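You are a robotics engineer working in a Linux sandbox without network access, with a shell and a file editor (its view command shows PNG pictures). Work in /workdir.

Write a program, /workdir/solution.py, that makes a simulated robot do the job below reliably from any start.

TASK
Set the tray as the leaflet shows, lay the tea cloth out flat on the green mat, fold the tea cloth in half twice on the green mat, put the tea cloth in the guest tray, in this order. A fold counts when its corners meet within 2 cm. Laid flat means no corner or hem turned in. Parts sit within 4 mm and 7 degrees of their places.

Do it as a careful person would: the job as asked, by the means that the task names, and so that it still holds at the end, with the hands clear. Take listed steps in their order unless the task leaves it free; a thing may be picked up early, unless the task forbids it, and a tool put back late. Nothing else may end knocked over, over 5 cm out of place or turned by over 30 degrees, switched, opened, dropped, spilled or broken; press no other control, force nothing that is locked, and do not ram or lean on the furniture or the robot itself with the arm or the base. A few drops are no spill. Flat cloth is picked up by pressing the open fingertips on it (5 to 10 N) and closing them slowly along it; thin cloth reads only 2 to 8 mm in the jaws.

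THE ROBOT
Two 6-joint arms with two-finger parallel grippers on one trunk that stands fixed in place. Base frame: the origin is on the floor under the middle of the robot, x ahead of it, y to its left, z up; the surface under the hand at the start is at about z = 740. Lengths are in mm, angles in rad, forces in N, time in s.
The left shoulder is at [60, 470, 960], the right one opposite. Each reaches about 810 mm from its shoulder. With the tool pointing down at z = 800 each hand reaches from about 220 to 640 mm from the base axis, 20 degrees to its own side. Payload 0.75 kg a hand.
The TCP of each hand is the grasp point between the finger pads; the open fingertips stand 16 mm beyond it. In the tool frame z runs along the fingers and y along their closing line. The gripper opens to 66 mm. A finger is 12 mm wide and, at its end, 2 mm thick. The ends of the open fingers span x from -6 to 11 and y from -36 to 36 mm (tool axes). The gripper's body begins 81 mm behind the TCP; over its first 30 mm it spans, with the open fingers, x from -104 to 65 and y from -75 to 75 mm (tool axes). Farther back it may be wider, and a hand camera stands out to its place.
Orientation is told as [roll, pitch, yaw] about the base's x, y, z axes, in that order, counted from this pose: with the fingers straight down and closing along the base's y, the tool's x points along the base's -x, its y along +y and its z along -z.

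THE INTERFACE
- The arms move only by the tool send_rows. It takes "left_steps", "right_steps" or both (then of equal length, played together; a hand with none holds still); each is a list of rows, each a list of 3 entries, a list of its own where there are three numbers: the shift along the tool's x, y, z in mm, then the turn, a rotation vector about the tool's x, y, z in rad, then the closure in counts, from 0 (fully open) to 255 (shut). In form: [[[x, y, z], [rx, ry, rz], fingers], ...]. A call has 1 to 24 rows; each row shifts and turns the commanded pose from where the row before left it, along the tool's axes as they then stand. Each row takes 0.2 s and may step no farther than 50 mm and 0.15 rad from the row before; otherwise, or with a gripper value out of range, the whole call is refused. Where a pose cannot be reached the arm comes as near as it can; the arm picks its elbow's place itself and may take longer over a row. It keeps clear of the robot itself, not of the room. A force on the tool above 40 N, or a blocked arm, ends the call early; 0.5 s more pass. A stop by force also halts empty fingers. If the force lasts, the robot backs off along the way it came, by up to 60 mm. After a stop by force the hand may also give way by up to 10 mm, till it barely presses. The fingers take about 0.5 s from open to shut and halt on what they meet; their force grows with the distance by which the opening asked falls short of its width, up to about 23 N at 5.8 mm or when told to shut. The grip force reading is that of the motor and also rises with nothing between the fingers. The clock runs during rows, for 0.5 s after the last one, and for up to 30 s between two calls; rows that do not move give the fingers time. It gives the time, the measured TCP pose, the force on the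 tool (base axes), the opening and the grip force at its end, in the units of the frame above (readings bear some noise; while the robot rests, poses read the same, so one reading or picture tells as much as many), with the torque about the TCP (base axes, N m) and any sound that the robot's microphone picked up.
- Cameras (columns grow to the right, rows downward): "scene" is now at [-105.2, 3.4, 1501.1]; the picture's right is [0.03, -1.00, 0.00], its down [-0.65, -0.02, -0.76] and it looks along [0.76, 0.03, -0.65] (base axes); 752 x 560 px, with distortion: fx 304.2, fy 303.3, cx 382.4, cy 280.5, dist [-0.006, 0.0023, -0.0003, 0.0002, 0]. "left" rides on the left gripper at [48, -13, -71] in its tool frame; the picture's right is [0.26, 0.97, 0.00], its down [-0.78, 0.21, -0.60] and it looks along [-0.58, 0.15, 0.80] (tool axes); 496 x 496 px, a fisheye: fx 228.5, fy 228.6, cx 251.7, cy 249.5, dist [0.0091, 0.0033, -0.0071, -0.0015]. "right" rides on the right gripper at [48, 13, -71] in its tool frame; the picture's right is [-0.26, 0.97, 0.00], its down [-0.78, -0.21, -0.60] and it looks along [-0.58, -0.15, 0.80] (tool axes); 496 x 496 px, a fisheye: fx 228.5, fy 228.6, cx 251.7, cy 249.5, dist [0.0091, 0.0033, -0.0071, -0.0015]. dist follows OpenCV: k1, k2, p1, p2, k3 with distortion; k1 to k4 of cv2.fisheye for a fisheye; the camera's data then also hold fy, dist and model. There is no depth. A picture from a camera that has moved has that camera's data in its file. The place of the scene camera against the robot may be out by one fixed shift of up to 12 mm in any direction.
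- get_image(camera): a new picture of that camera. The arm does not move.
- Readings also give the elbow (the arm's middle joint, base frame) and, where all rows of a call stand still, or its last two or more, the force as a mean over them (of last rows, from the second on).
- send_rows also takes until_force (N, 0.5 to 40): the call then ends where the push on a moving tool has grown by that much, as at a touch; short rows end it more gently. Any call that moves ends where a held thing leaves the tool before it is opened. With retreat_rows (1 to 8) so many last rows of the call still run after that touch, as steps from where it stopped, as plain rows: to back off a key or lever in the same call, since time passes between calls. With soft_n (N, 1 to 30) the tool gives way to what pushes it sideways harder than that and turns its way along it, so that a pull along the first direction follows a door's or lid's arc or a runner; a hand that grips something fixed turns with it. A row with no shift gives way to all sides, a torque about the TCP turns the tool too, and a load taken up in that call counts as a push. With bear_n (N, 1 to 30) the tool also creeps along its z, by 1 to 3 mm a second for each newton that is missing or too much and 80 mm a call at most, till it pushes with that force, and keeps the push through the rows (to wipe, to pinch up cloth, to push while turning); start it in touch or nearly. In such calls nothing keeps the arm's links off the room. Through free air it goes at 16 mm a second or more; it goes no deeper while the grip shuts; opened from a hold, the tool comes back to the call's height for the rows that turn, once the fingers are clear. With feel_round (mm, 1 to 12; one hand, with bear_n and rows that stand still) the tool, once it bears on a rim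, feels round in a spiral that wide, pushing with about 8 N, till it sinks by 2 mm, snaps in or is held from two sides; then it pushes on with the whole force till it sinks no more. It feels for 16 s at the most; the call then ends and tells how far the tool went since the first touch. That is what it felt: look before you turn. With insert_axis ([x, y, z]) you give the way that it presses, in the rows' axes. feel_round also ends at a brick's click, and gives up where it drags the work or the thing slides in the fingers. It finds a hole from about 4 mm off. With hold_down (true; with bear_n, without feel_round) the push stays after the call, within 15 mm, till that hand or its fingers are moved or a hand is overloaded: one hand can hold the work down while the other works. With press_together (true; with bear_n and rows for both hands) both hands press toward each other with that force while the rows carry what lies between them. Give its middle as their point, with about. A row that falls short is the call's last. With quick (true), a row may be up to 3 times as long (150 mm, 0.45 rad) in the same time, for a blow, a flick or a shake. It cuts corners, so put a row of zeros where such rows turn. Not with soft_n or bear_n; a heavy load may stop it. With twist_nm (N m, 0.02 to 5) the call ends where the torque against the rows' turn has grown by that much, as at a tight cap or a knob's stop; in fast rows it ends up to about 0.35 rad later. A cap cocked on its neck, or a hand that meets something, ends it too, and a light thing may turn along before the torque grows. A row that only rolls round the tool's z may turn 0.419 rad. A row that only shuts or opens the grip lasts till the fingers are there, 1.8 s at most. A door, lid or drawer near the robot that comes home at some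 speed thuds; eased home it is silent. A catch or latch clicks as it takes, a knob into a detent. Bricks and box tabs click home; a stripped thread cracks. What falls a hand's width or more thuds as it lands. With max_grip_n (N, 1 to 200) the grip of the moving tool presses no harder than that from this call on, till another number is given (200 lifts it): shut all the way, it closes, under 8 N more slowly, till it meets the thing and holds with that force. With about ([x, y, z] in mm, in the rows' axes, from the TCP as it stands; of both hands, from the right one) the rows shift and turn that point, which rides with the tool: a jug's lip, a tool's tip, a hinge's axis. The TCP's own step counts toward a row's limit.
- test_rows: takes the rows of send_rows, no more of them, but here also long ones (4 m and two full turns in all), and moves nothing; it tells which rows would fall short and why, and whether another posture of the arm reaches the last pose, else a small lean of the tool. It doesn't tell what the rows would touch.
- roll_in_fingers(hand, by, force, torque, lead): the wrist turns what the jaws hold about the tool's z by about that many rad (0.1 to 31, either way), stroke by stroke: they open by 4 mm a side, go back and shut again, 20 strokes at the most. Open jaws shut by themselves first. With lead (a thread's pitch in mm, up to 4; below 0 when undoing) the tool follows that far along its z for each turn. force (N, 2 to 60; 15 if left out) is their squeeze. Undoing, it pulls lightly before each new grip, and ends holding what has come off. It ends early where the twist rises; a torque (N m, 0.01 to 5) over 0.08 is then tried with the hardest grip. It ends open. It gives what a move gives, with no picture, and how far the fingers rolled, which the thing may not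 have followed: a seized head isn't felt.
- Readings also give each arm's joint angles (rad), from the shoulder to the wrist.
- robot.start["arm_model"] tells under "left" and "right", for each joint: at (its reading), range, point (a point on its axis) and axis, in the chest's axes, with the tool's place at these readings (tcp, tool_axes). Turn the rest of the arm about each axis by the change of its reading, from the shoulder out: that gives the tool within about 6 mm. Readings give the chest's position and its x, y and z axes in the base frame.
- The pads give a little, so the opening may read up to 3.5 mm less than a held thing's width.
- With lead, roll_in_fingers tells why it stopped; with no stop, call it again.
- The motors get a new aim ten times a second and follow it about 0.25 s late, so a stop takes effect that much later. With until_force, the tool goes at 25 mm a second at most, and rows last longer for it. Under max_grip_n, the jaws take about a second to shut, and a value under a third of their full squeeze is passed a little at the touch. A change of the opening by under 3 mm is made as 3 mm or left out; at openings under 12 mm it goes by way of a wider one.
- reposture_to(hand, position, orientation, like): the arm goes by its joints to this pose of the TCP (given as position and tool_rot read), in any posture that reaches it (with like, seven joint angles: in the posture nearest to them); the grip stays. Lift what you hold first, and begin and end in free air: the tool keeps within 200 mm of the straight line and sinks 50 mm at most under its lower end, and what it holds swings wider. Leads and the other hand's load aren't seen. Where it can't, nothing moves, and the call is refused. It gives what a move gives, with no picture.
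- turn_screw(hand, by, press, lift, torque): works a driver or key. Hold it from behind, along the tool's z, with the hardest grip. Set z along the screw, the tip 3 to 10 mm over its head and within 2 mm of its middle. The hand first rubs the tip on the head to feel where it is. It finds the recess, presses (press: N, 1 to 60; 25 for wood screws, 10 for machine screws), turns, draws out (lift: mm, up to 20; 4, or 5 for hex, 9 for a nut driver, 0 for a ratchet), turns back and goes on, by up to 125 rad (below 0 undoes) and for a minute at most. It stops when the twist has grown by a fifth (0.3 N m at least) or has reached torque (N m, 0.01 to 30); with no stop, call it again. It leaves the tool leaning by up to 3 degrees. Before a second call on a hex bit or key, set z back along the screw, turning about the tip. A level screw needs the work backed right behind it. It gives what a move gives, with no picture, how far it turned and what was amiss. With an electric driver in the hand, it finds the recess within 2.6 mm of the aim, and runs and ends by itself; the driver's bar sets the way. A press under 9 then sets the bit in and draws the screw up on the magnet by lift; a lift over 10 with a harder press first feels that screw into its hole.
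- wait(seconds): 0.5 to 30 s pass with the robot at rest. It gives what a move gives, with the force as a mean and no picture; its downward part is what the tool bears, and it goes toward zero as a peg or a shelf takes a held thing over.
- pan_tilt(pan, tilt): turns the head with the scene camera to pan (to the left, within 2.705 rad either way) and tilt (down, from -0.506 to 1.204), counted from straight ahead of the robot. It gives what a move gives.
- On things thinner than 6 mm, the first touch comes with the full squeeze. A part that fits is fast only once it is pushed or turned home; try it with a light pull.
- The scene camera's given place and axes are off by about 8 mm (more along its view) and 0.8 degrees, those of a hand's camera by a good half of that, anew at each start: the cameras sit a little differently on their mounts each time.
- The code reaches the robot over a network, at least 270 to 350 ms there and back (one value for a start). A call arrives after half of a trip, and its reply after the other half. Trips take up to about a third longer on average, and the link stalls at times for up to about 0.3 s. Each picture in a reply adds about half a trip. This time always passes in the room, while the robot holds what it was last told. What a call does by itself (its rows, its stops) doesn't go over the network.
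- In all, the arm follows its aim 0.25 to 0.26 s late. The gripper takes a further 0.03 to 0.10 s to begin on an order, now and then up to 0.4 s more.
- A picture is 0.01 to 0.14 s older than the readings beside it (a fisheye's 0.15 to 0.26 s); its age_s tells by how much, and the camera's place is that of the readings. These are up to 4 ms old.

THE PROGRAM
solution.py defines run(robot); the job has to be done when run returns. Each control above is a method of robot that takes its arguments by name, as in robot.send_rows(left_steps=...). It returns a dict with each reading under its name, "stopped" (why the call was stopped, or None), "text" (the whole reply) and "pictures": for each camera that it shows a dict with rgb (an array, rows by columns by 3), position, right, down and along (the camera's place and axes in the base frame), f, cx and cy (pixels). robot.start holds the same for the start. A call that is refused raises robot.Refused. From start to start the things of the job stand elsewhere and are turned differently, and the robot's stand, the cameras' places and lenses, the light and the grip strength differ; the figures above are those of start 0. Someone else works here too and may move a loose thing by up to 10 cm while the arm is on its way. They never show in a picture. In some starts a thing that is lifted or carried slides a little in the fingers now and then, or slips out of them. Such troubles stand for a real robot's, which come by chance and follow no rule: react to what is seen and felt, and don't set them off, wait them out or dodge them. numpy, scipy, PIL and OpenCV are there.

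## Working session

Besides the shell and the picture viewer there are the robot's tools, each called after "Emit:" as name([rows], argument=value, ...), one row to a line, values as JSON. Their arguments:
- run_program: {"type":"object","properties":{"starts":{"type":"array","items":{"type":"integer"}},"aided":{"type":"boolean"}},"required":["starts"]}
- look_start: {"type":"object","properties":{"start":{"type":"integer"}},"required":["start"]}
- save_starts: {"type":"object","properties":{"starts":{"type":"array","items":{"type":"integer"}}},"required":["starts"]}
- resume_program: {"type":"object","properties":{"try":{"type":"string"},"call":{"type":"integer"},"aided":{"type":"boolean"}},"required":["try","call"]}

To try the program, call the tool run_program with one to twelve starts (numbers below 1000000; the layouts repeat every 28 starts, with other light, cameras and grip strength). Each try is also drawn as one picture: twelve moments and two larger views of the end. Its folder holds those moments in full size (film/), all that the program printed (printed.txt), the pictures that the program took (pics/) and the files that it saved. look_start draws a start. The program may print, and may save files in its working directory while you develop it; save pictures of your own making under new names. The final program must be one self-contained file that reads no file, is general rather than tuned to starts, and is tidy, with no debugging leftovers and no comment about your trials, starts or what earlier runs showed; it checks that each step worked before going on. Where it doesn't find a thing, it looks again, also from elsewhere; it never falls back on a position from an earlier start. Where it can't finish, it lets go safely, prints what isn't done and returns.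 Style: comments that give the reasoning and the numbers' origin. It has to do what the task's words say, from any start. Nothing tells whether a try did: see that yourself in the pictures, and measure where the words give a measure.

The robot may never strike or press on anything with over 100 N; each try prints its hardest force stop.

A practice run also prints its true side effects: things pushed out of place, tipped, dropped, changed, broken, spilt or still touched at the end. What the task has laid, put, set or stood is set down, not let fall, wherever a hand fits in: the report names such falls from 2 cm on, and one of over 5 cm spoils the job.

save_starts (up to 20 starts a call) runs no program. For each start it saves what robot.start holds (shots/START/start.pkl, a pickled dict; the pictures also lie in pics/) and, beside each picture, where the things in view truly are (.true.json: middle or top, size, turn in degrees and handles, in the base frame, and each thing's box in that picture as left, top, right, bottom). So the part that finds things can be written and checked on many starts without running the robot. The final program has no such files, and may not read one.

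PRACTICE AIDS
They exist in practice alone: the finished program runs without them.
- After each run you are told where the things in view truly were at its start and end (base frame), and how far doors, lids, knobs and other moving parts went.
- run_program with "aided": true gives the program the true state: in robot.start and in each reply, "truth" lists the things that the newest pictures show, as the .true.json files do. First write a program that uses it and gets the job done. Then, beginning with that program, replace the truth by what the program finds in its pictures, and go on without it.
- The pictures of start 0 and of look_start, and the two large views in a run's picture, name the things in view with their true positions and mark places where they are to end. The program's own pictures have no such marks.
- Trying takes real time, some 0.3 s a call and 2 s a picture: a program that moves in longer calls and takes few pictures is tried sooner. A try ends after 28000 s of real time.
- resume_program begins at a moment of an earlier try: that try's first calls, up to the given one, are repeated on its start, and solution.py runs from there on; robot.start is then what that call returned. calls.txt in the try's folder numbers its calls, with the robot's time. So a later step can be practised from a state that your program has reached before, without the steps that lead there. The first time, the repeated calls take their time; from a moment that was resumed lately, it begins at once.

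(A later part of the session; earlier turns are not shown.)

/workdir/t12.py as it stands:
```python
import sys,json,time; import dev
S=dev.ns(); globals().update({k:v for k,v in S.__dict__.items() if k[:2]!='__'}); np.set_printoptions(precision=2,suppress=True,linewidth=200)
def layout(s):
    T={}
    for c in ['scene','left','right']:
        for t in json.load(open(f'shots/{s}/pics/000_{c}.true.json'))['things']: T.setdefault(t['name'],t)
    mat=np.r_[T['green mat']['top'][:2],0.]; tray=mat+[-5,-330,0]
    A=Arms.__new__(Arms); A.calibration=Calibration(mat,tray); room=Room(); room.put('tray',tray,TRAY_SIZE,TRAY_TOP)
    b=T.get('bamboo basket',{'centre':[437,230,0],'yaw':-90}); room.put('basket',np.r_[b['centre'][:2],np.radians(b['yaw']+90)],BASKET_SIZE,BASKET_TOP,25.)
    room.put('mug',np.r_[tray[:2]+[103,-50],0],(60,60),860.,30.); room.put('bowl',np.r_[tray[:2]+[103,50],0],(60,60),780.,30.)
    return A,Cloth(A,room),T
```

```bash
cd /workdir; cat src/50_room.py src/70_seeing_cloth.py
```

```text
# --------------------------------------------------------------- obstacles

BASKET_SIZE = np.array([180.0, 200.0])
BASKET_TOP = TABLE + 30.0
BASKET_FLOOR = TABLE + 5.0
LEAFLET_TOP = TABLE + 270.0


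# The gripper as boxes in its tool frame, from its silhouettes: the fingers' rails, the block
# on its stalk, the camera, the motor with the wrist.
HAND_BOXES = np.array([[[-38, -77, -112], [30, 77, -64]], [[-116, -30, -138], [-30, 30, -94]],
                       [[28, -28, -112], [66, 28, -55]], [[-42, -42, -235], [46, 42, -110]]]) - TIP
HAND_BODY = np.concatenate([np.stack(np.meshgrid(*(np.linspace(a, b, 2 + int((b - a) / 24)) for a, b in box.T)), -1)
                           .reshape(-1, 3) for box in HAND_BOXES])


def hand_points(opening):
    """Points all over a hand in its tool axes, counted from the fingertips' middle. A finger
    widens from 12 x 2 mm at its end to about 44 x 42 mm at the body."""
    fingers = [[x - TIP[0], s * (opening / 2 + y), -back] for back in (0, 8, 16, 26, 38, 52, 68, 84)
               for x in (max(-1.5 - 0.38 * back, -22), 3.5, min(8.5 + 0.2 * back, 22))
               for y in (0, 2 + back / 2) for s in (-1, 1)]
    return np.concatenate([HAND_BODY, fingers])


def hands_apart(poses):
    """The gap between the two grippers at these poses."""
    if norm(poses[0][0] - poses[1][0]) > 450:
        return 100.0
    gaps = []
    for (position, axes), (other, other_axes) in (poses, poses[::-1]):
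        points = ((position + hand_points(50.0) @ axes.T - other) @ other_axes)[:, None]
        beyond = np.maximum(HAND_BOXES[:, 0] - points, points - HAND_BOXES[:, 1])
        gaps.append((norm(np.maximum(beyond, 0)) + np.minimum(beyond.max(-1), 0)).min())
    return min(*gaps, 100.0)


class Room:
    """What stands on the table, each thing as an upright box with rounded corners."""

    def __init__(self):
        self.things = {}
        self.put("deck", (-130, 0, 0), (600, 1600), 845.0)     # the robot's own, as the hand cameras show it

    def put(self, name, place, size, top, rounding=0.0):
        self.things[name] = np.array(place, float), np.array(size) / 2 - rounding, top, rounding

    def beside(self, name, points):
        """How far points lie outside a thing, seen from above."""
        if name not in self.things:
            return np.full(np.shape(points)[:-1], np.inf)
        place, half, _, rounding = self.things[name]
        beyond = abs(local(place, points)) - half
        return norm(np.maximum(beyond, 0)) + np.minimum(beyond.max(-1), 0) - rounding

    def distance(self, points, skip=()):
        """The least gap between any of the points and any thing."""
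        return min((np.maximum(self.beside(name, points), points[..., 2] - thing[2]).min()
                    for name, thing in self.things.items() if name not in skip), default=np.inf)

    def clearance(self, pose, opening, skip=()):
        """The gap that a hand leaves to the things, and its body to the table."""
        points = pose[0] + hand_points(opening) @ pose[1].T
        return min(self.distance(points, skip), points[:len(HAND_BODY), 2].min() - TABLE)

    def find_basket(self, scene, tray):
        """By its size. Cloth in it hides stretches of the rim, so it is also tried with the cloth."""
        plan = Plan(scene, (480, 100), (560, 1100), BASKET_TOP - 5, 2.0)
        elsewhere = (abs(local(tray, plan.grid)) < TRAY_SIZE / 2 + 30).all(-1) | (self.beside("leaflet", plan.grid) < 0)
        bamboo = opened(is_bamboo(plan.image) & ~elsewhere, 2)
        for mask in (bamboo, closed(bamboo | cloth_mask(plan), 3)):
            for outline in plan.blobs(mask, 1500):
                place, size = box_of(outline)
                within = (abs(local(place, plan.grid)) < size / 2).all(-1)
                if (abs(np.sort(size) - BASKET_SIZE) < 22).all() and bamboo[within].mean() > 0.05:
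                    self.put("basket", place, np.maximum(size, BASKET_SIZE[np.argsort(size)]), BASKET_TOP, 25.0)
                    return

    def find_leaflet(self, scene, mat):
        """The leaflet leans back from its foot, which is the near border of the big pale patch."""
        plan = Plan(scene, mat[:2] + [290, 0], (320, 900), TABLE, 2.0)
        for outline in plan.blobs(opened(is_pale(plan.image), 3), 15000)[:1]:
            ys = np.unique(outline[:, 1])
            xs = np.array([outline[outline[:, 1] == y, 0].min() for y in ys])
            half = len(ys) // 2
            slope = np.median((xs[half:2 * half] - xs[:half]) / (ys[half:2 * half] - ys[:half]))
            foot = np.median(xs - slope * ys)
            ends = np.percentile(ys[abs(xs - slope * ys - foot) < 12], [0, 100])
            place = np.array([foot + slope * ends.mean(), ends.mean(), -np.arctan(slope)])
            self.put("leaflet", np.r_[world(place, [90, 0]), place[2]], (180, np.ptp(ends) + 10), LEAFLET_TOP)


# -------------------------------------------------------- seeing the cloth

CLOTH = 300.0                       # the side of the square tea cloth
STRIPES = np.array([1, 3, 5]) / 6   # where its white stripes meet two of its hems


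def cloth_mask(plan):
    """The blue parts and the stripes and sheen between them."""
    blue = opened(is_blue(plan.image), 3)
    beside = cv2.distanceTransform(np.uint8(~blue), cv2.DIST_L2, 3) * plan.scale < 7
    return opened(closed(blue, int(11 / plan.scale) | 1) | (beside & is_pale(plan.image, -0.17)), 3)


class Corner:
    """A tip of an outline: where it is, its angle, and which way the cloth lies from it."""

    def __init__(self, outline, index):
        self.index, self.point = index, outline[index]
        arms = [outline[(index + s * np.arange(4, 17)) % len(outline)] for s in (-1, 1)]
        self.back, self.ahead = (unit(arm[-5:].mean(0) - arm[:5].mean(0)) for arm in arms)
        self.angle = (bearing(self.back) - bearing(self.ahead)) % (2 * np.pi)
        self.inward = heading(bearing(self.ahead) + self.angle / 2)
        # Blur rounds a tip off, and a turned-in tip is missing altogether: the gap between
        # the outline and the point where its two edges would meet tells which.
        a, b = (arm.mean(0) for arm in arms)
        along = np.linalg.lstsq(np.stack([self.back, -self.ahead], 1), b - a, rcond=None)[0][0]
        self.tip = a + along * self.back
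        self.blunt = norm(outline - self.tip).min()
        if self.blunt > 6:
            self.tip = self.point


class Shape:
    """The cloth's outline on a level plane, counter-clockwise in steps of 2 mm."""
    STEP = 2.0

    def __init__(self, view, outline, z):
        self.view, self.z = view, z
        if cv2.contourArea(np.float32(outline), oriented=True) < 0:
            outline = outline[::-1]
        outline = sum(np.roll(outline, k, 0) for k in range(-2, 3)) / 5
        ring = np.concatenate([outline, outline[:1]])
        run = np.r_[0, np.cumsum(norm(np.diff(ring, axis=0)))]
        self.outline = np.stack([np.interp(np.arange(0, run[-1], self.STEP), run, c) for c in ring.T], 1)
        self.area = area(self.outline)
        self.place, self.size = box_of(self.outline)
        back, ahead = (np.roll(self.outline, k, 0) - self.outline for k in (11, -11))
        angle = (bearing(back) - bearing(ahead)) % (2 * np.pi)
        sharpest = angle <= np.min([np.roll(angle, k) for k in range(-10, 11)], 0)
        self.corners = [Corner(self.outline, i) for i in np.flatnonzero(sharpest & (angle < 2.45))]
        for corner in self.corners:
            self._judge(corner)

    @classmethod
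    def seen(cls, view, centre, size, z=TABLE + 2, scale=1.0, least_area=6000):
        plan = Plan(view, centre, size, z, scale)
        found = plan.blobs(cloth_mask(plan), least_area)
        return cls(view, found[0], z) if found else None

    def depth(self, points):
        """How far inside the outline points lie; negative outside."""
        ring = np.float32(self.outline)
        points = np.asarray(points, float)
        found = [cv2.pointPolygonTest(ring, tuple(p), True) for p in points.reshape(-1, 2)]
        return np.reshape(found, points.shape[:-1])

    def edge(self, first, second):
        """The outline from one corner on to another."""
        count = (second.index - first.index) % len(self.outline)
        return np.roll(self.outline, -first.index, 0)[:count + 1]

    def _stripes(self, corner, way):
        """How far from a corner white stripes meet the outline, going on (1) or back (-1)."""
        steps = np.arange(9, 50)
        rim = self.outline[(corner.index + way * steps) % len(self.outline)]
        along = unit(np.roll(self.outline, -4, 0) - np.roll(self.outline, 4, 0))
        inward = left_of(along[(corner.index + way * steps) % len(self.outline)])
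        red = np.mean([self.view.colours(at(rim + depth * inward, self.z))[:, 0] for depth in (10, 13, 16)], 0)
        # A stripe gives back about three times the red of the blue ground; sheen up to 1.5 times.
        peaks = (red > 1.6 * np.percentile(red, 40)) & (red >= np.roll(red, 1)) & (red >= np.roll(red, -1))
        return norm(rim[peaks] - corner.tip)

    def _judge(self, corner):
        """At a real corner a stripe meets one of the two hems a sixth of the side away, and none
        meets the other. striped says which (1 ahead, -1 back); it is 0 at the end of a fold."""
        corner.striped = 0
        if 0.9 < corner.angle < 2.0:
            ahead, back = self._stripes(corner, 1), self._stripes(corner, -1)
            for way, these, others in ((1, ahead, back), (-1, back, ahead)):
                if len(these) and (abs(these - STRIPES[0] * CLOTH) < 13).all() and not (others < 75).any():
                    corner.striped = way

    def hem(self, first, second):
        """Whether the outline from one corner to the next could be one whole hem."""
        length = self.STEP * (len(self.edge(first, second)) - 1)
        return 0.8 * CLOTH < length < 1.1 * CLOTH and norm(first.tip - second.tip) > 0.85 * length

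    def nearest(self, point, within=np.inf):
        """The corner nearest to a point; None if there is none so near."""
        near = [corner for corner in self.corners if norm(corner.tip - point) < within]
        return min(near, key=lambda corner: norm(corner.tip - point), default=None)

    def outmost(self, way, point, within):
        """The outline's farthest point along `way` among those near point."""
        near = self.outline[norm(self.outline - point) < within]
        if not len(near):
            raise Trouble("the tea cloth is not where it should be")
        return near[np.argmax(near @ way)]

    def inside(self, point, way, depth):
        """The spot on the line through point along `way` where it has entered the cloth by depth."""
        line = point + np.arange(-40.0, 60.0)[:, None] * way
        return line[np.argmax(self.depth(line) > 0)] + depth * way

    def chords(self, across):
        """Cuts through the outline along `across`, clear of its two sides: their ends, (n, 2, 2)."""
        s, t = self.outline @ across, self.outline @ left_of(across)
        stations = np.linspace(t.min() + 30, t.max() - 30, 12)
        ends = np.array([[s[near].min(), s[near].max()] for near in abs(t - stations[:, None]) < self.STEP])
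        return ends[..., None] * across + stations[:, None, None] * left_of(across)

    def halving(self, across, insets):
        """The two ends, right one first, of the line that halves the cloth along about `across`,
        so far inside the outline. It is square to the two edges that it crosses."""
        middles = self.chords(left_of(across)).mean(1)
        across = unit(middles[:6].mean(0) - middles[6:].mean(0))
        middle = np.median(self.chords(across).mean(1) @ across)
        edges = self.chords(left_of(across))[4:8].mean(0)
        edges += (middle - edges @ across)[:, None] * across
        return edges + np.array([[insets[0]], [-insets[1]]]) * left_of(across)

    def square(self):
        """The four corners, counter-clockwise from the near right, if the cloth lies open with
        no more than ripples in it; else None."""
        corners = [self.nearest(point, 60) for point in rectangle(self.place, self.size)]
        if all(corners) and self.area > 0.75 * CLOTH ** 2 and all(
                first.angle < 2.0 and self.hem(first, second) for first, second in zip(corners, corners[1:] + corners)):
            return corners
        return None


def square_place(tips):
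    """The place (x, y, yaw) of the square that fits four tips best."""
    centre, model = tips.mean(0), rectangle(np.zeros(3), (1, 1))
    return np.r_[centre, np.arctan2((left_of(model) * (tips - centre)).sum(), (model * (tips - centre)).sum())]
```

```bash
cd /workdir; cat src/80_cloth.py
```

```text
# ------------------------------------------------------ handling the cloth

PINCH_FORCE = 7.0       # N on the open fingertips; the task says 5 to 10
CORNER_GRIP = 42.0      # openings to pinch from: narrow at a corner, to gather little,
WIDE_GRIP = 58.0        # and wide where it is crumpled, so that all layers buckle
CORNER_TILT = 0.3       # keeps the grippers' bodies apart at the two ends of a hem
# How a hanging strip comes down taut while its foot stays put, from a catenary that
# friction just holds: the hand's way ahead and its height, as shares of the length.
LAYING = np.array([[0, 1.05], [0.17, 0.93], [0.35, 0.82], [0.52, 0.69], [0.68, 0.54], [0.8, 0.41],
                   [0.88, 0.29], [0.94, 0.18], [0.98, 0.08], [1, 0]])


def rising(start, end):
    """Stations from one to another, up first and across later."""
    shares = np.arange(1, 7)[:, None] / 6
    return start + shares ** np.array([1.5, 1.5, 0.8, 1.5, 1.5])[:len(start)] * (end - start)


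def laying(start, end, length):
    """Stations that lay down what hangs by that length. What the way has beyond the length
    is used up early: brushing over the mat turns the hem backward, so that it can't tuck in."""
    way = norm((end - start)[:2])
    brushed = np.minimum(np.linspace(0, 2.2, len(LAYING)), 1) * max(way - length, 0)
    ahead = LAYING[:, 0] * length + brushed
    stations = start + (ahead / ahead[-1])[:, None] * (end - start)
    stations[:, 2] = end[2] + LAYING[:, 1] * length
    return stations


def upper(axes):
    """The way from a leaning hand's middle to its upper finger; nil if both are level."""
    return axes[:, 1] * np.clip(axes[2, 1] / 0.4, -1, 1)


class Pair:
    """Both hands as they hold one line of the cloth. A station is that line's middle (x, y, z),
    its bearing from the right hand to the left, and its length."""

    def __init__(self, arms, room, poses, upright=False):
        self.arms, self.room = arms, room
        left, right = (poses[hand][0] for hand in HANDS)
        self.start = np.r_[(left + right) / 2, bearing(left - right), norm((left - right)[:2])]
        self.axes = {hand: tool_axes(yaw_of(axes), CORNER_TILT) if upright else axes
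                     for hand, (_, axes) in poses.items()}

    def station(self, xy, z, turned=0.0):
        return np.r_[xy, z, self.start[3] + turned, self.start[4]]

    def paths(self, stations, leans=0.0):
        """The hands' poses at the stations, leaning back by so much; None if they can't reach or would meet."""
        paths = {hand: [] for hand in HANDS}
        for (x, y, z, angle, span), lean in zip(stations, np.broadcast_to(leans, len(stations))):
            swing = turn(-lean * at(heading(angle), 0.0)) @ about_z(angle - self.start[3])
            poses = [self.arms.swung(hand, at([x, y] + SIDE[hand] * span / 2 * heading(angle), z),
                                     swing @ self.axes[hand]) for hand in HANDS]
            if not all(poses) or hands_apart(poses) < 6 or min(self.room.clearance(pose, 0.0) for pose in poses) < 3:
                return None
            for hand, pose in zip(HANDS, poses):
                paths[hand].append(pose)
        return paths

    def go(self, stations, speed, leans=0.0, **options):
        paths = self.paths(stations, leans)
        if paths is None:
            raise Trouble("the hands can't reach where the cloth has to go")
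        self.arms.move(paths, speed, **options)


class ClothHands:
    """Looking at the cloth, pinching it, stroking it and letting it go."""

    def __init__(self, arms, room):
        self.arms, self.room = arms, room
        self.mat, self.tray = arms.calibration.value["mat"], arms.calibration.value["tray"]

    def survey(self):
        """The cloth's outline from the scene camera, with the hands out of the way."""
        self.arms.park()
        scene = self.arms.look("scene")
        self.room.find_leaflet(scene, self.mat)
        self.room.find_basket(scene, self.tray)
        shape = Shape.seen(scene, self.mat[:2], (560, 1300))
        if shape is None:
            raise Trouble("the tea cloth is not to be seen")
        return shape

    def free_width(self):
        """The stretch of y over which the mat is free of the basket."""
        ys = self.mat[1] + np.arange(-200.0, 201.0, 2.0)
        xs = self.mat[0] + np.arange(-170.0, 171.0, 20.0)
        free = self.room.beside("basket", np.stack(np.meshgrid(xs, ys), -1)).min(1) > 0
        return ys[0], ys[np.argmin(np.r_[free, False]) - 1]

    def margin(self, points):
        """How far points lie inside the mat and off the basket."""
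        return min((MAT_SIZE / 2 - abs(local(self.mat, points))).min(), self.room.beside("basket", points).min())

    def fits(self, hand, pose, opening):
        return pose is not None and self.arms.reaches(hand, pose) and self.room.clearance(pose, opening) > 2

    def come_over(self, poses, opening):
        """To low poses; from afar by way of a height that clears all on the table."""
        paths = {}
        for hand, (point, axes) in poses.items():
            above = None
            if norm((self.arms.pose(hand)[0] - point)[:2]) > 100:
                above = self.arms.swung(hand, at(point + [0, 50 * SIDE[hand], 0], max(point[2], 880.0)), axes)
            paths[hand] = [above or (point, axes), (point, axes)]
        self.arms.move(paths, opening=opening)

    def close_up(self, poses, height, size):
        """Hover over the poses and outline the cloth there with each hand's own camera."""
        self.come_over({hand: self.arms.swung(hand, point + height * UP, axes) or (point + 45 * UP, axes)
                        for hand, (point, axes) in poses.items()}, FULL_OPEN)
        self.arms.grip(poses, [FULL_OPEN])
        return {hand: Shape.seen(self.arms.look(hand), point, size, point[2], size / 400, 1000)
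                for hand, (point, _) in poses.items()}

    def touching(self, hand, xy, yaw, opening, least=0.0, floor=TABLE, skip=()):
        """Both fingertips on the floor round xy, closing across yaw. For reach the hand tilts
        about its closing line only, so that both fingers press alike. None if there is no room."""
        for tilt in np.arange(least, 0.86, 0.04):
            axes = tool_axes(yaw, tilt)
            # Tilted, a fingertip stands on its corner, 5 mm from its middle.
            point = at(xy, floor) - axes @ np.array([5.0, 0, 0.9]) * np.clip(tilt / 0.15, -1, 1)
            if self.arms.reaches(hand, (point, axes)) and self.arms.joints(hand, (point + 45 * UP, axes)) is not None:
                return (point, axes) if self.room.clearance((point, axes), opening, skip) > 4 else None
        return None

    def corner_pose(self, hand, shape, corner, yaw, opening=CORNER_GRIP):
        """The pinch nearest to a corner that has both fingertips well on the cloth, or None."""
        across = left_of(heading(yaw)) * (opening / 2 + 1)
        for inset in np.arange(22.0, 80.0, 2.0):
            spots = corner.tip + inset * corner.inward + np.arange(-10, 11, 2)[:, None] * left_of(corner.inward)
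            margins = np.minimum(shape.depth(spots + across), shape.depth(spots - across))
            if margins.max() > 5.5:
                return self.touching(hand, spots[margins.argmax()], yaw, opening, CORNER_TILT)
        return None

    def corner_poses(self, hand, shape, corner):
        """The best few pinches. Closing across the corner leaves the least crease; other ways
        serve where reach or room forbid that."""
        poses = []
        for twist in (0.0, 0.4, -0.4, 0.8, -0.8, np.pi / 2):
            for flip in (0.0, np.pi):
                pose = len(poses) < 5 and self.corner_pose(hand, shape, corner, bearing(corner.inward) + twist + flip)
                poses += [pose] if pose else []
        return poses

    def bear_down(self, poses, force):
        """From just above, press the fingertips on the cloth. Returns each aim's height over its pose."""
        self.arms.move({hand: (point - 2 * UP, axes) for hand, (point, axes) in poses.items()}, SLOW, free=False)
        return {hand: raised - 2 for hand, raised in self.arms.press(poses, force).items()}

    def pinch(self, poses, opening, lift=20.0):
        """Press the open fingertips on the cloth, close slowly and lift a little. Returns the
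        hands that got nothing."""
        arms = self.arms
        self.come_over({hand: (point + 30 * UP, axes) for hand, (point, axes) in poses.items()}, opening)
        self.bear_down(poses, PINCH_FORCE)
        # Under 12 mm the jaws go by way of a wider opening, so the last step is one jump.
        arms.glide(poses, np.linspace(opening, 14, 9)[1:])
        arms.grip(poses, [0, 0])
        arms.move({hand: (point + lift * UP, axes) for hand, (point, axes) in poses.items()}, SLOW)
        return [hand for hand in poses if not self.holds(hand)]

    def holds(self, hand):
        return self.arms.closure[hand] == 255 and self.arms.opening[hand] > 0.6

    def pinch_corners(self, corners, poses):
        """Pinch {hand: corner} at about these poses, each placed anew by a close look.
        Returns how far from the tips the hands hold."""
        insets = {}
        for opening in (CORNER_GRIP, WIDE_GRIP):
            for hand, near in self.close_up(poses, 70.0, 180.0).items():
                found = near and near.nearest(corners[hand].tip, 25)
                pose = found and self.corner_pose(hand, near, found, yaw_of(poses[hand][1]), opening)
                if not pose:
                    raise Trouble("a corner of the tea cloth is not where it was")
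                poses, insets[hand] = {**poses, hand: pose}, norm(pose[0][:2] - found.tip)
            poses = {hand: poses[hand] for hand in self.pinch(poses, opening)}
            if not poses:
                return insets
        raise Trouble("a corner of the tea cloth could not be pinched")

    def unpinch(self, hands, opening):
        """The pinch backwards: pressing while the fingers open irons its crease out."""
        poses = {}
        for hand in hands:
            point, axes = self.arms.pose(hand)
            poses[hand] = self.touching(hand, point[:2], yaw_of(axes), opening)
        pressing = {hand: pose for hand, pose in poses.items() if pose}
        if pressing:
            self.bear_down(pressing, PINCH_FORCE - 1)
        self.arms.glide(hands, np.r_[np.linspace(14, opening, 6), opening, opening])
        self.back_off(hands)

    def let_go(self, hands):
        self.arms.grip(hands, [32.0])
        self.back_off(hands)

    def slip_off(self, hands):
        """Leaning hands let go: the lower finger stays while the jaws open, then slides out from under."""
        poses = {hand: self.arms.pose(hand) for hand in hands}
        poses = {hand: (point + 7 * upper(axes), axes) for hand, (point, axes) in poses.items()}
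        self.arms.move(poses, 4, opening=14.0)
        self.arms.grip(hands, [14.0])
        self.arms.move({hand: [self.arms.swung(hand, point - back * axes[:, 2] + rise * UP, axes) or (point, axes)
                               for back, rise in ((30, -8), (50, 10), (60, 50))]
                        for hand, (point, axes) in poses.items()}, SLOW)

    def back_off(self, hands):
        paths = {}
        for hand in hands:
            point, axes = self.arms.pose(hand)
            paths[hand] = [self.arms.swung(hand, point + way, axes) or (point, axes)
                           for way in (12 * UP, 20 * UP - 50 * axes[:, 2])]
        self.arms.move(paths, 14)

    def stroking(self, hand, points):
        """The poses of a stroke with shut fingers through these points, or None."""
        yaw = bearing(np.mean(points, 0) - SHOULDER[hand][:2])
        farthest = max(points, key=lambda xy: norm(xy - SHOULDER[hand][:2]))
        for yaw in (yaw, yaw + 0.6, yaw - 0.6):
            pose = self.touching(hand, farthest, yaw, 0.0)
            if pose:
                path = [(pose[0] + at(xy - farthest, 0.0), pose[1]) for xy in points]
                if all(self.fits(hand, pose, 0.0) for pose in path):
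                    return path
        return None

    def stroke(self, paths):
        """Press shut fingertips on the cloth and slide them: the cloth clings to them more than to the mat."""
        starts = {hand: path[0] for hand, path in paths.items()}
        self.come_over({hand: (point + 35 * UP, axes) for hand, (point, axes) in starts.items()}, 0.0)
        heights = self.bear_down(starts, PINCH_FORCE)
        self.arms.move({hand: [(point + (heights[hand] - 1) * UP, axes) for point, axes in path]
                        for hand, path in paths.items()}, SLOW, free=False)
        self.back_off(paths)
```

```bash
cd /workdir; cat src/84_folding.py; cat /tmp/t.py
```

```text
# ----------------------------------------------------------------- folding
# A strip's or a packet's place has its x from the first crease to the hems. The crease
# lies toward the robot, so the strip runs from right to left.

HALF = CLOTH / 2
LOWEST_LEAN = 0.73      # leaning further, a gripper's body would meet the table
FOLD_GRIP = 49.0        # the cloth buckles in steps of a sixth of 100 mm; this takes three of them
FOLD_HANG = HALF - 16   # what hangs below the fingertips from a pinched fold line
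FOLD_INSET = 17.0       # from an edge to the middle of the 12 mm wide fingertips
CREASE_GRIP = 40.0      # one finger on the mat, the other two steps into the cloth
SCOOP_GRIP = 54.0
END_SPAN = 110.0        # between the hands at the strip's end
END_HANG = CLOTH - 28   # what hangs below them
END_TAB = np.array([-27.0, 35.0])       # the right hand's fingertips from the corners that it lays down


def outline_of(place, size):
    """Points round a rectangle."""
    corners = rectangle(place, size)
    return np.linspace(corners, np.roll(corners, -1, 0), 6, endpoint=False).reshape(-1, 2)


def scooping(xy, height, yaw, opening):
    """The right hand leaning low along a strip, with its lower fingertip at xy and that height."""
    axes = about_z(yaw) @ tool_axes(0.0, LOWEST_LEAN, np.pi / 2)
    return at(xy, TABLE + height) + upper(axes) * opening / 2, axes


def on_crease(yaw, tilt, lean):
    """The left hand's axes astride a crease: tilted along it, and leaning back out of the other's way."""
    return about_z(yaw) @ about_y(-lean) @ tool_axes(-np.pi / 2, tilt)


class Folding(Spreading):

    # ---- the first fold
    # Carried corner to corner, so stiff a cloth buckles into a Z. So the hands pinch the fold line
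    # itself and lift it: both halves then hang side by side, equally long, and are laid down together.

    def first_fold(self, shape):
        across = heading(shape.place[2])
        # The scene camera looks from this side, so the cloth's ripples show its outline 3 mm too far.
        right, left = shape.halving(across, (FOLD_INSET, FOLD_INSET)) - 3 * across
        poses = {"left": self.touching("left", left, bearing(right - left), FOLD_GRIP),
                 "right": self.touching("right", right, bearing(left - right), FOLD_GRIP)}
        if not all(poses.values()):
            raise Trouble("there is no room to pinch the fold line")
        if self.pinch(poses, FOLD_GRIP):
            raise Trouble("the fold line could not be pinched")
        pair = Pair(self.arms, self.room, poses)
        pair.start[4] += TAUT
        turned = wrap(self.mat[2] + np.pi / 2 - pair.start[3])
        low, high = self.free_width()
        # Leaning hands clear the robot's deck from x = 335 on.
        crease = np.array([max(335.0, self.mat[0] - MAT_SIZE[0] / 2 + 25),
                           np.clip(15.0, *sorted([min(low + HALF + 12, (low + high) / 2),
                                                  max(high - HALF - 12, (low + high) / 2)]))])

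        def station(ahead, height):
            return pair.station(crease + ahead * heading(self.mat[2]), TABLE + height, turned)

        # Straight up first, so that both halves are drawn in alike. Then the hands lean back,
        # and the crease comes down flat instead of standing up between the fingers.
        lifted = [pair.station(pair.start[:2], TABLE + height) for height in (80, 165)]
        pair.go(lifted + [station(FOLD_HANG + 50, 165), station(FOLD_HANG + 50, 175)], 12, (0, 0, 0.6, 1.3))
        self.arms.grip(HANDS, [0] * 3)
        # The lower half lags behind by the bend under the fingers; a low drag draws it level.
        down = np.r_[laying(station(FOLD_HANG + 50, 0), station(30, 18), FOLD_HANG - 6), [station(22, 9), station(0, 8)]]
        pair.go(down, 10, np.interp(down[:, 2] - TABLE, (18, 60, 150), (LOWEST_LEAN, 1.0, 1.3)))
        self.slip_off(HANDS)

    def strip(self, shape):
        """The place of a cloth that lies neatly folded once; else None."""
        place = shape.place + [0, 0, 0 if shape.size[0] < shape.size[1] else -np.pi / 2]
        place[2] = wrap(place[2] + 0.5, np.pi) - 0.5
        corners = [shape.nearest(point, 25) for point in rectangle(place, (HALF, CLOTH))]
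        if not all(corners):
            return None
        # Hems that miss each other by 20 mm make the strip 20 mm longer or 10 mm wider.
        tips = local(place, [corner.tip for corner in corners])
        widths, lengths = tips[[1, 2], 0] - tips[[0, 3], 0], tips[[3, 2], 1] - tips[[0, 1], 1]
        self.measured = widths, lengths
        return place if (abs(widths - 149) < 13).all() and (abs(lengths - 300) < 17).all() else None

    # ---- the second fold
    # Two layers can't be pinched evenly from above. So the left hand lifts the crease's right end,
    # the right hand slides a finger under the corners there, and both lift the strip. They lay its
    # free end down and bring the held end back onto it; that way neither hand has to turn over.

    def crease_pose(self, end, yaw):
        """The left hand's pinch at a crease's right end, and its tilt; None if out of reach."""
        for inset in (10.0, 20.0, 30.0):
            for tilt in (0.4, 0.0):
                pose = self.touching("left", world(np.r_[end, yaw], [11, inset]), yaw - np.pi / 2, CREASE_GRIP, tilt)
                if pose:
                    return pose, np.arccos(-pose[1][2, 2])
        return None

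    def lifted(self, pinch, tilt, yaw):
        """Where the left hand raises the crease's end to, so that the strip's end slopes down to the corners."""
        return [self.arms.swung("left", pinch[0] + about_z(yaw) @ way,
                                on_crease(yaw, tilt + 0.0025 * way[2], 0.003 * way[2]))
                for way in ([8, 8, 40], [25, 20, 100])]

    @staticmethod
    def scoop_path(corner, holder, yaw):
        """The right hand's way under the sloping end: in where that is high, then along it to the corners."""
        along = unit(holder[:2] - 10 * left_of(heading(yaw)) - corner)
        return [scooping(corner + a * along - depth * left_of(along), height, yaw, SCOOP_GRIP)
                for a, depth, height in SCOOP]

    def can_pick(self, place):
        """Whether the hands can take the right end of a strip that lies there."""
        end, corner = rectangle(place, (HALF, CLOTH))[:2]
        found = self.crease_pose(end, place[2])
        holder = found and self.lifted(*found, place[2])[-1]
        if not holder:
            return False
        path = self.scoop_path(world(np.r_[corner, place[2]], [-21, -9]), holder[0], place[2])
        return all(self.fits("right", pose, SCOOP_GRIP) and hands_apart([holder, pose]) > 4 for pose in path)

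    def slide_for_pick(self, place):
        """Stroke the strip, with a hand on each end, to the nearest place where it can be picked."""
        def way(goal):
            return norm(rectangle(goal, (HALF, CLOTH)) - rectangle(place, (HALF, CLOTH))).max()

        goals = [np.r_[self.mat[:2] + [x, y], yaw] for x in range(-120, 81, 10) for y in range(-80, 81, 10)
                 for yaw in np.arange(-1.2, 0.31, 0.1)]
        # It arrives some 6 mm off. Where the mat is narrow, a corner may lie beside it for this while.
        for least in (5, -15, -40):
            room = [goal for goal in goals if self.margin(outline_of(goal, (HALF, CLOTH))) > least
                    and self.room.distance(at(outline_of(goal, (HALF, CLOTH)), TABLE), ["deck"]) > 5]
            for goal in sorted(room, key=way):
                if all(self.can_pick(goal + off) for off in ([0, 0, 0], [6, -6, 0])):
                    places = np.linspace(place, goal, 5)
                    paths = {hand: self.stroking(hand, [world(p, [-10, SIDE[hand] * (HALF - 35)]) for p in places])
                             for hand in HANDS}
                    if all(paths.values()):
                        return self.stroke(paths)
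        raise Trouble("the mat leaves no place for the second fold within reach")

    def pick_end(self, place):
        """Take the strip's right end with both hands. Returns the left hand's tilt."""
        arms, yaw = self.arms, place[2]
        out, along = heading(yaw), left_of(heading(yaw))
        end, corner = rectangle(place, (HALF, CLOTH))[:2]
        near = self.close_up({"left": self.crease_pose(end, yaw)[0]}, 70.0, 180.0)["left"]
        found = near and self.crease_pose(near.outmost(-out - along, end, 30), yaw)
        if not found:
            raise Trouble("the end of the crease is not where it was")
        pinch, tilt = found
        self.come_over({"left": (pinch[0] + 30 * UP, pinch[1])}, CREASE_GRIP)
        self.bear_down({"left": pinch}, 4.0)
        arms.glide(["left"], np.linspace(CREASE_GRIP, 14, 6)[1:])
        arms.grip(["left"], [0, 0])
        self.come_over({"right": scooping(corner - 45 * out - 55 * along, 40, yaw, SCOOP_GRIP)}, SCOOP_GRIP)
        arms.move({"left": self.lifted(pinch, tilt, yaw)}, SLOW)
        if not self.holds("left"):
            raise Trouble("the crease could not be pinched")
        arms.grip(["right"], [SCOOP_GRIP])
        corner = corner - 21 * out - 9 * along      # the lift draws it in
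        near = Shape.seen(arms.look("right"), corner, 160.0, TABLE + 3, 0.5, 500)
        if near is None:
            raise Trouble("the strip's corners are not to be seen")
        self.corner = corner = near.outmost(0.5 * out - along, corner, 50)
        path = self.scoop_path(corner, arms.pose("left")[0], yaw)
        if not all(self.fits("right", pose, SCOOP_GRIP) for pose in path):
            raise Trouble("there is no room under the strip's end")
        arms.move({"right": path}, SLOW)
        # The lower finger stays where it is while the jaws shut.
        point, axes = path[-1]
        arms.move({"right": (point - upper(axes) * (SCOOP_GRIP - 12) / 2, axes)}, 4, opening=(SCOOP_GRIP, 12.0))
        arms.grip(["right"], [0, 0])
        return tilt

    def end_poses(self, stations, tilt):
        """Both hands at the strip's end; None if they don't fit. A station is the right hand's x, y and
        height, the strip's yaw, and how far (0 to 1) the strip has turned from level to hanging."""
        paths = {hand: [] for hand in HANDS}
        for x, y, height, yaw, hang in stations:
            point = np.array([x, y, TABLE + height])
            # The left hand holds 12 mm nearer to the end, and turns with the crease.
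            beside = about_z(yaw) @ [-END_SPAN, -12 * np.cos(hang * np.pi / 2), 12 * np.sin(hang * np.pi / 2)]
            poses = [self.arms.swung("left", point + beside, on_crease(yaw, tilt + 0.9 * hang, 0.15 * (1 - hang))),
                     self.arms.swung("right", point, scooping(point, 0, yaw, 0)[1])]
            if not all(poses) or hands_apart(poses) < 0 or min(self.room.clearance(pose, 0.0) for pose in poses) < 3:
                return None
            for hand, pose in zip(HANDS, poses):
                paths[hand].append(pose)
        return paths

    def carry_end(self, stations, tilt, speed):
        paths = self.end_poses(stations, tilt)
        if paths is None:
            raise Trouble("the hands can't reach where the strip has to go")
        self.arms.move(paths, speed)

    @staticmethod
    def laying_foot(foot, aside):
        """Stations from the hang until half of the strip lies with its free corners at the place foot.
        The layer that touches first would slide out past the other; a brush that goes aside, toward
        the hems, holds it back."""
        ways = [(-38 - aside, -91, END_HANG + 15), (-38 - 0.7 * aside, -66, END_HANG - 6), (-38, -15, END_HANG - 20),
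                (-33, 55, 0.82 * END_HANG), (-38, 109, 0.69 * END_HANG), (-38, 164, 140)]
        return [(*world(foot, way[:2]), way[2], foot[2], 1.0) for way in ways]

    @staticmethod
    def folding_back(foot, shares):
        """Stations on the quarter circle that brings the held corners onto those at foot."""
        return [(*world(foot, [END_TAB[0], HALF - (HALF - END_TAB[1]) * np.sin(share * np.pi / 2)]),
                 12 + 123 * np.cos(share * np.pi / 2), foot[2], 1 - share) for share in shares]

    def foot_place(self, tilt):
        """Where to lay the free corners: on the mat, and with every station within reach."""
        feet = [np.r_[self.mat[:2] + [x, y], yaw] for x in range(-30, 161, 15) for y in range(-155, 41, 10)
                for yaw in np.arange(-0.6, 0.61, 0.15)]
        for foot in sorted(feet, key=lambda foot: norm(foot[:2] - [485, -100]) + 200 * abs(foot[2])):
            packet = np.r_[world(foot, [-HALF / 2, HALF / 2]), foot[2]]
            if self.margin(outline_of(packet, (HALF + 10, HALF + 10))) > 12 and self.end_poses(
                    self.laying_foot(foot, 70.0) + self.folding_back(foot + [10, 0, 0], (0.5, 1)), tilt):
                return foot
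        raise Trouble("the mat leaves no place for the second fold within reach")

    def second_fold(self, place):
        arms = self.arms
        tilt = self.pick_end(place)
        goal = self.foot_place(tilt)
        start = np.r_[arms.pose("right")[0][:2], place[2]]
        self.carry_end([(*world(start, way[:2]), way[2], place[2], hang) for *way, hang in
                        ((25, 0, 70, 0.3), (35, 0, 140, 0.7), (35, 15, 220, 1), (35, 35, END_HANG + 25, 1))], tilt, 12)
        # One layer reads about 1 mm, two read over 2.
        if arms.opening["right"] < 1.6:
            raise Trouble("the right hand has not got both corners")
        for aside in ASIDE:
            stations = self.laying_foot(goal, aside)
            self.carry_end([np.add(stations[0], [0, 30, 15, 0, 0]), stations[0]], tilt, 16)
            arms.grip(HANDS, [0] * 4)       # the swinging dies away
            self.carry_end(stations[1:], tilt, 12)
            foot = self.see_foot(goal)
            self.carry_end(self.folding_back(foot, (0, 0.22, 0.44)), tilt, SLOW)
            arms.grip(HANDS, [0])
            corners = self.see_corners(arms.look("right"), foot)
            if norm(corners[0] - corners[1]) < 17 or aside == ASIDE[-1]:
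                break
            self.carry_end([np.add(station, [0, 0, 15, 0, 0]) for station in stations[:1:-1]], tilt, 16)
        foot[:2] = corners.mean(0)
        self.carry_end(self.folding_back(foot, (0.6, 0.78, 0.89, 1)), tilt, SLOW)
        self.slip_off(HANDS)
        return corners

    def see_foot(self, goal):
        """The place of the strip's free corners, from the scene camera."""
        shape = Shape.seen(self.arms.look("scene"), world(goal, [-HALF / 2, 0]), 320.0, least_area=3000)
        if shape is None:
            raise Trouble("the strip's free end is not to be seen")
        out, along = heading(goal[2]), left_of(heading(goal[2]))
        end, corner = (shape.outmost(s * out - along, world(goal, [(s - 1) * HALF / 2, 0]), 80) for s in (-1, 1))
        if abs(norm(corner - end) - HALF) > 30:
            raise Trouble("the strip's free end does not lie flat")
        return np.r_[corner, bearing(corner - end)]

    @staticmethod
    def see_corners(view, foot):
        """The two outermost corners of those near the place foot: toward the hems, and toward the end."""
        shape = Shape.seen(view, foot[:2], 120.0, TABLE + 3, 0.4, 300)
        if shape is None:
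            raise Trouble("the corners are not to be seen")
        out, along = heading(foot[2]), left_of(heading(foot[2]))
        return np.array([shape.outmost(way, foot[:2], 36) for way in (out - 0.3 * along, 0.3 * out - along)])


TAUT = 0.0
ASIDE = (55.0, 70.0, 71.0)
SCOOP = ((55, -18, 18), (50, 18, 9), (25, 18, 6))
exec(open('t12.py').read())
for s in range(28):
    A,J,T=layout(s); t=time.time(); low,high=J.free_width()
    crease = np.array([max(335.0, J.mat[0] - MAT_SIZE[0] / 2 + 25),np.clip(15.0, *sorted([min(low + HALF + 12, (low + high) / 2),max(high - HALF - 12, (low + high) / 2)]))])
    place=np.r_[crease+[62,-8],0]; ok=J.can_pick(place); goal=place
    if not ok:
        got=[]; J.stroke=lambda paths:got.append(paths)
        try:
            J.slide_for_pick(place); l,r=got[0]['left'][-1][0][:2],got[0]['right'][-1][0][:2]; yaw=bearing(l-r)-np.pi/2; goal=np.r_[(l+r)/2+10*heading(yaw),yaw]
        except Trouble as e: goal=None
    o=''
    if goal is not None:
        end=rectangle(goal,(150,300))[0]; f=J.crease_pose(end,goal[2])
        try: o='tilt %.2f ins %.0f margin %.0f foot %s'%(f[1],local(np.r_[end,goal[2]],f[0][0])[1],J.margin(outline_of(goal,(150,300))),J.foot_place(f[1]))
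        except Exception as e: o=str(e)
    print(s,(low,high),place,ok,goal,o,'%.1fs'%(time.time()-t))
```

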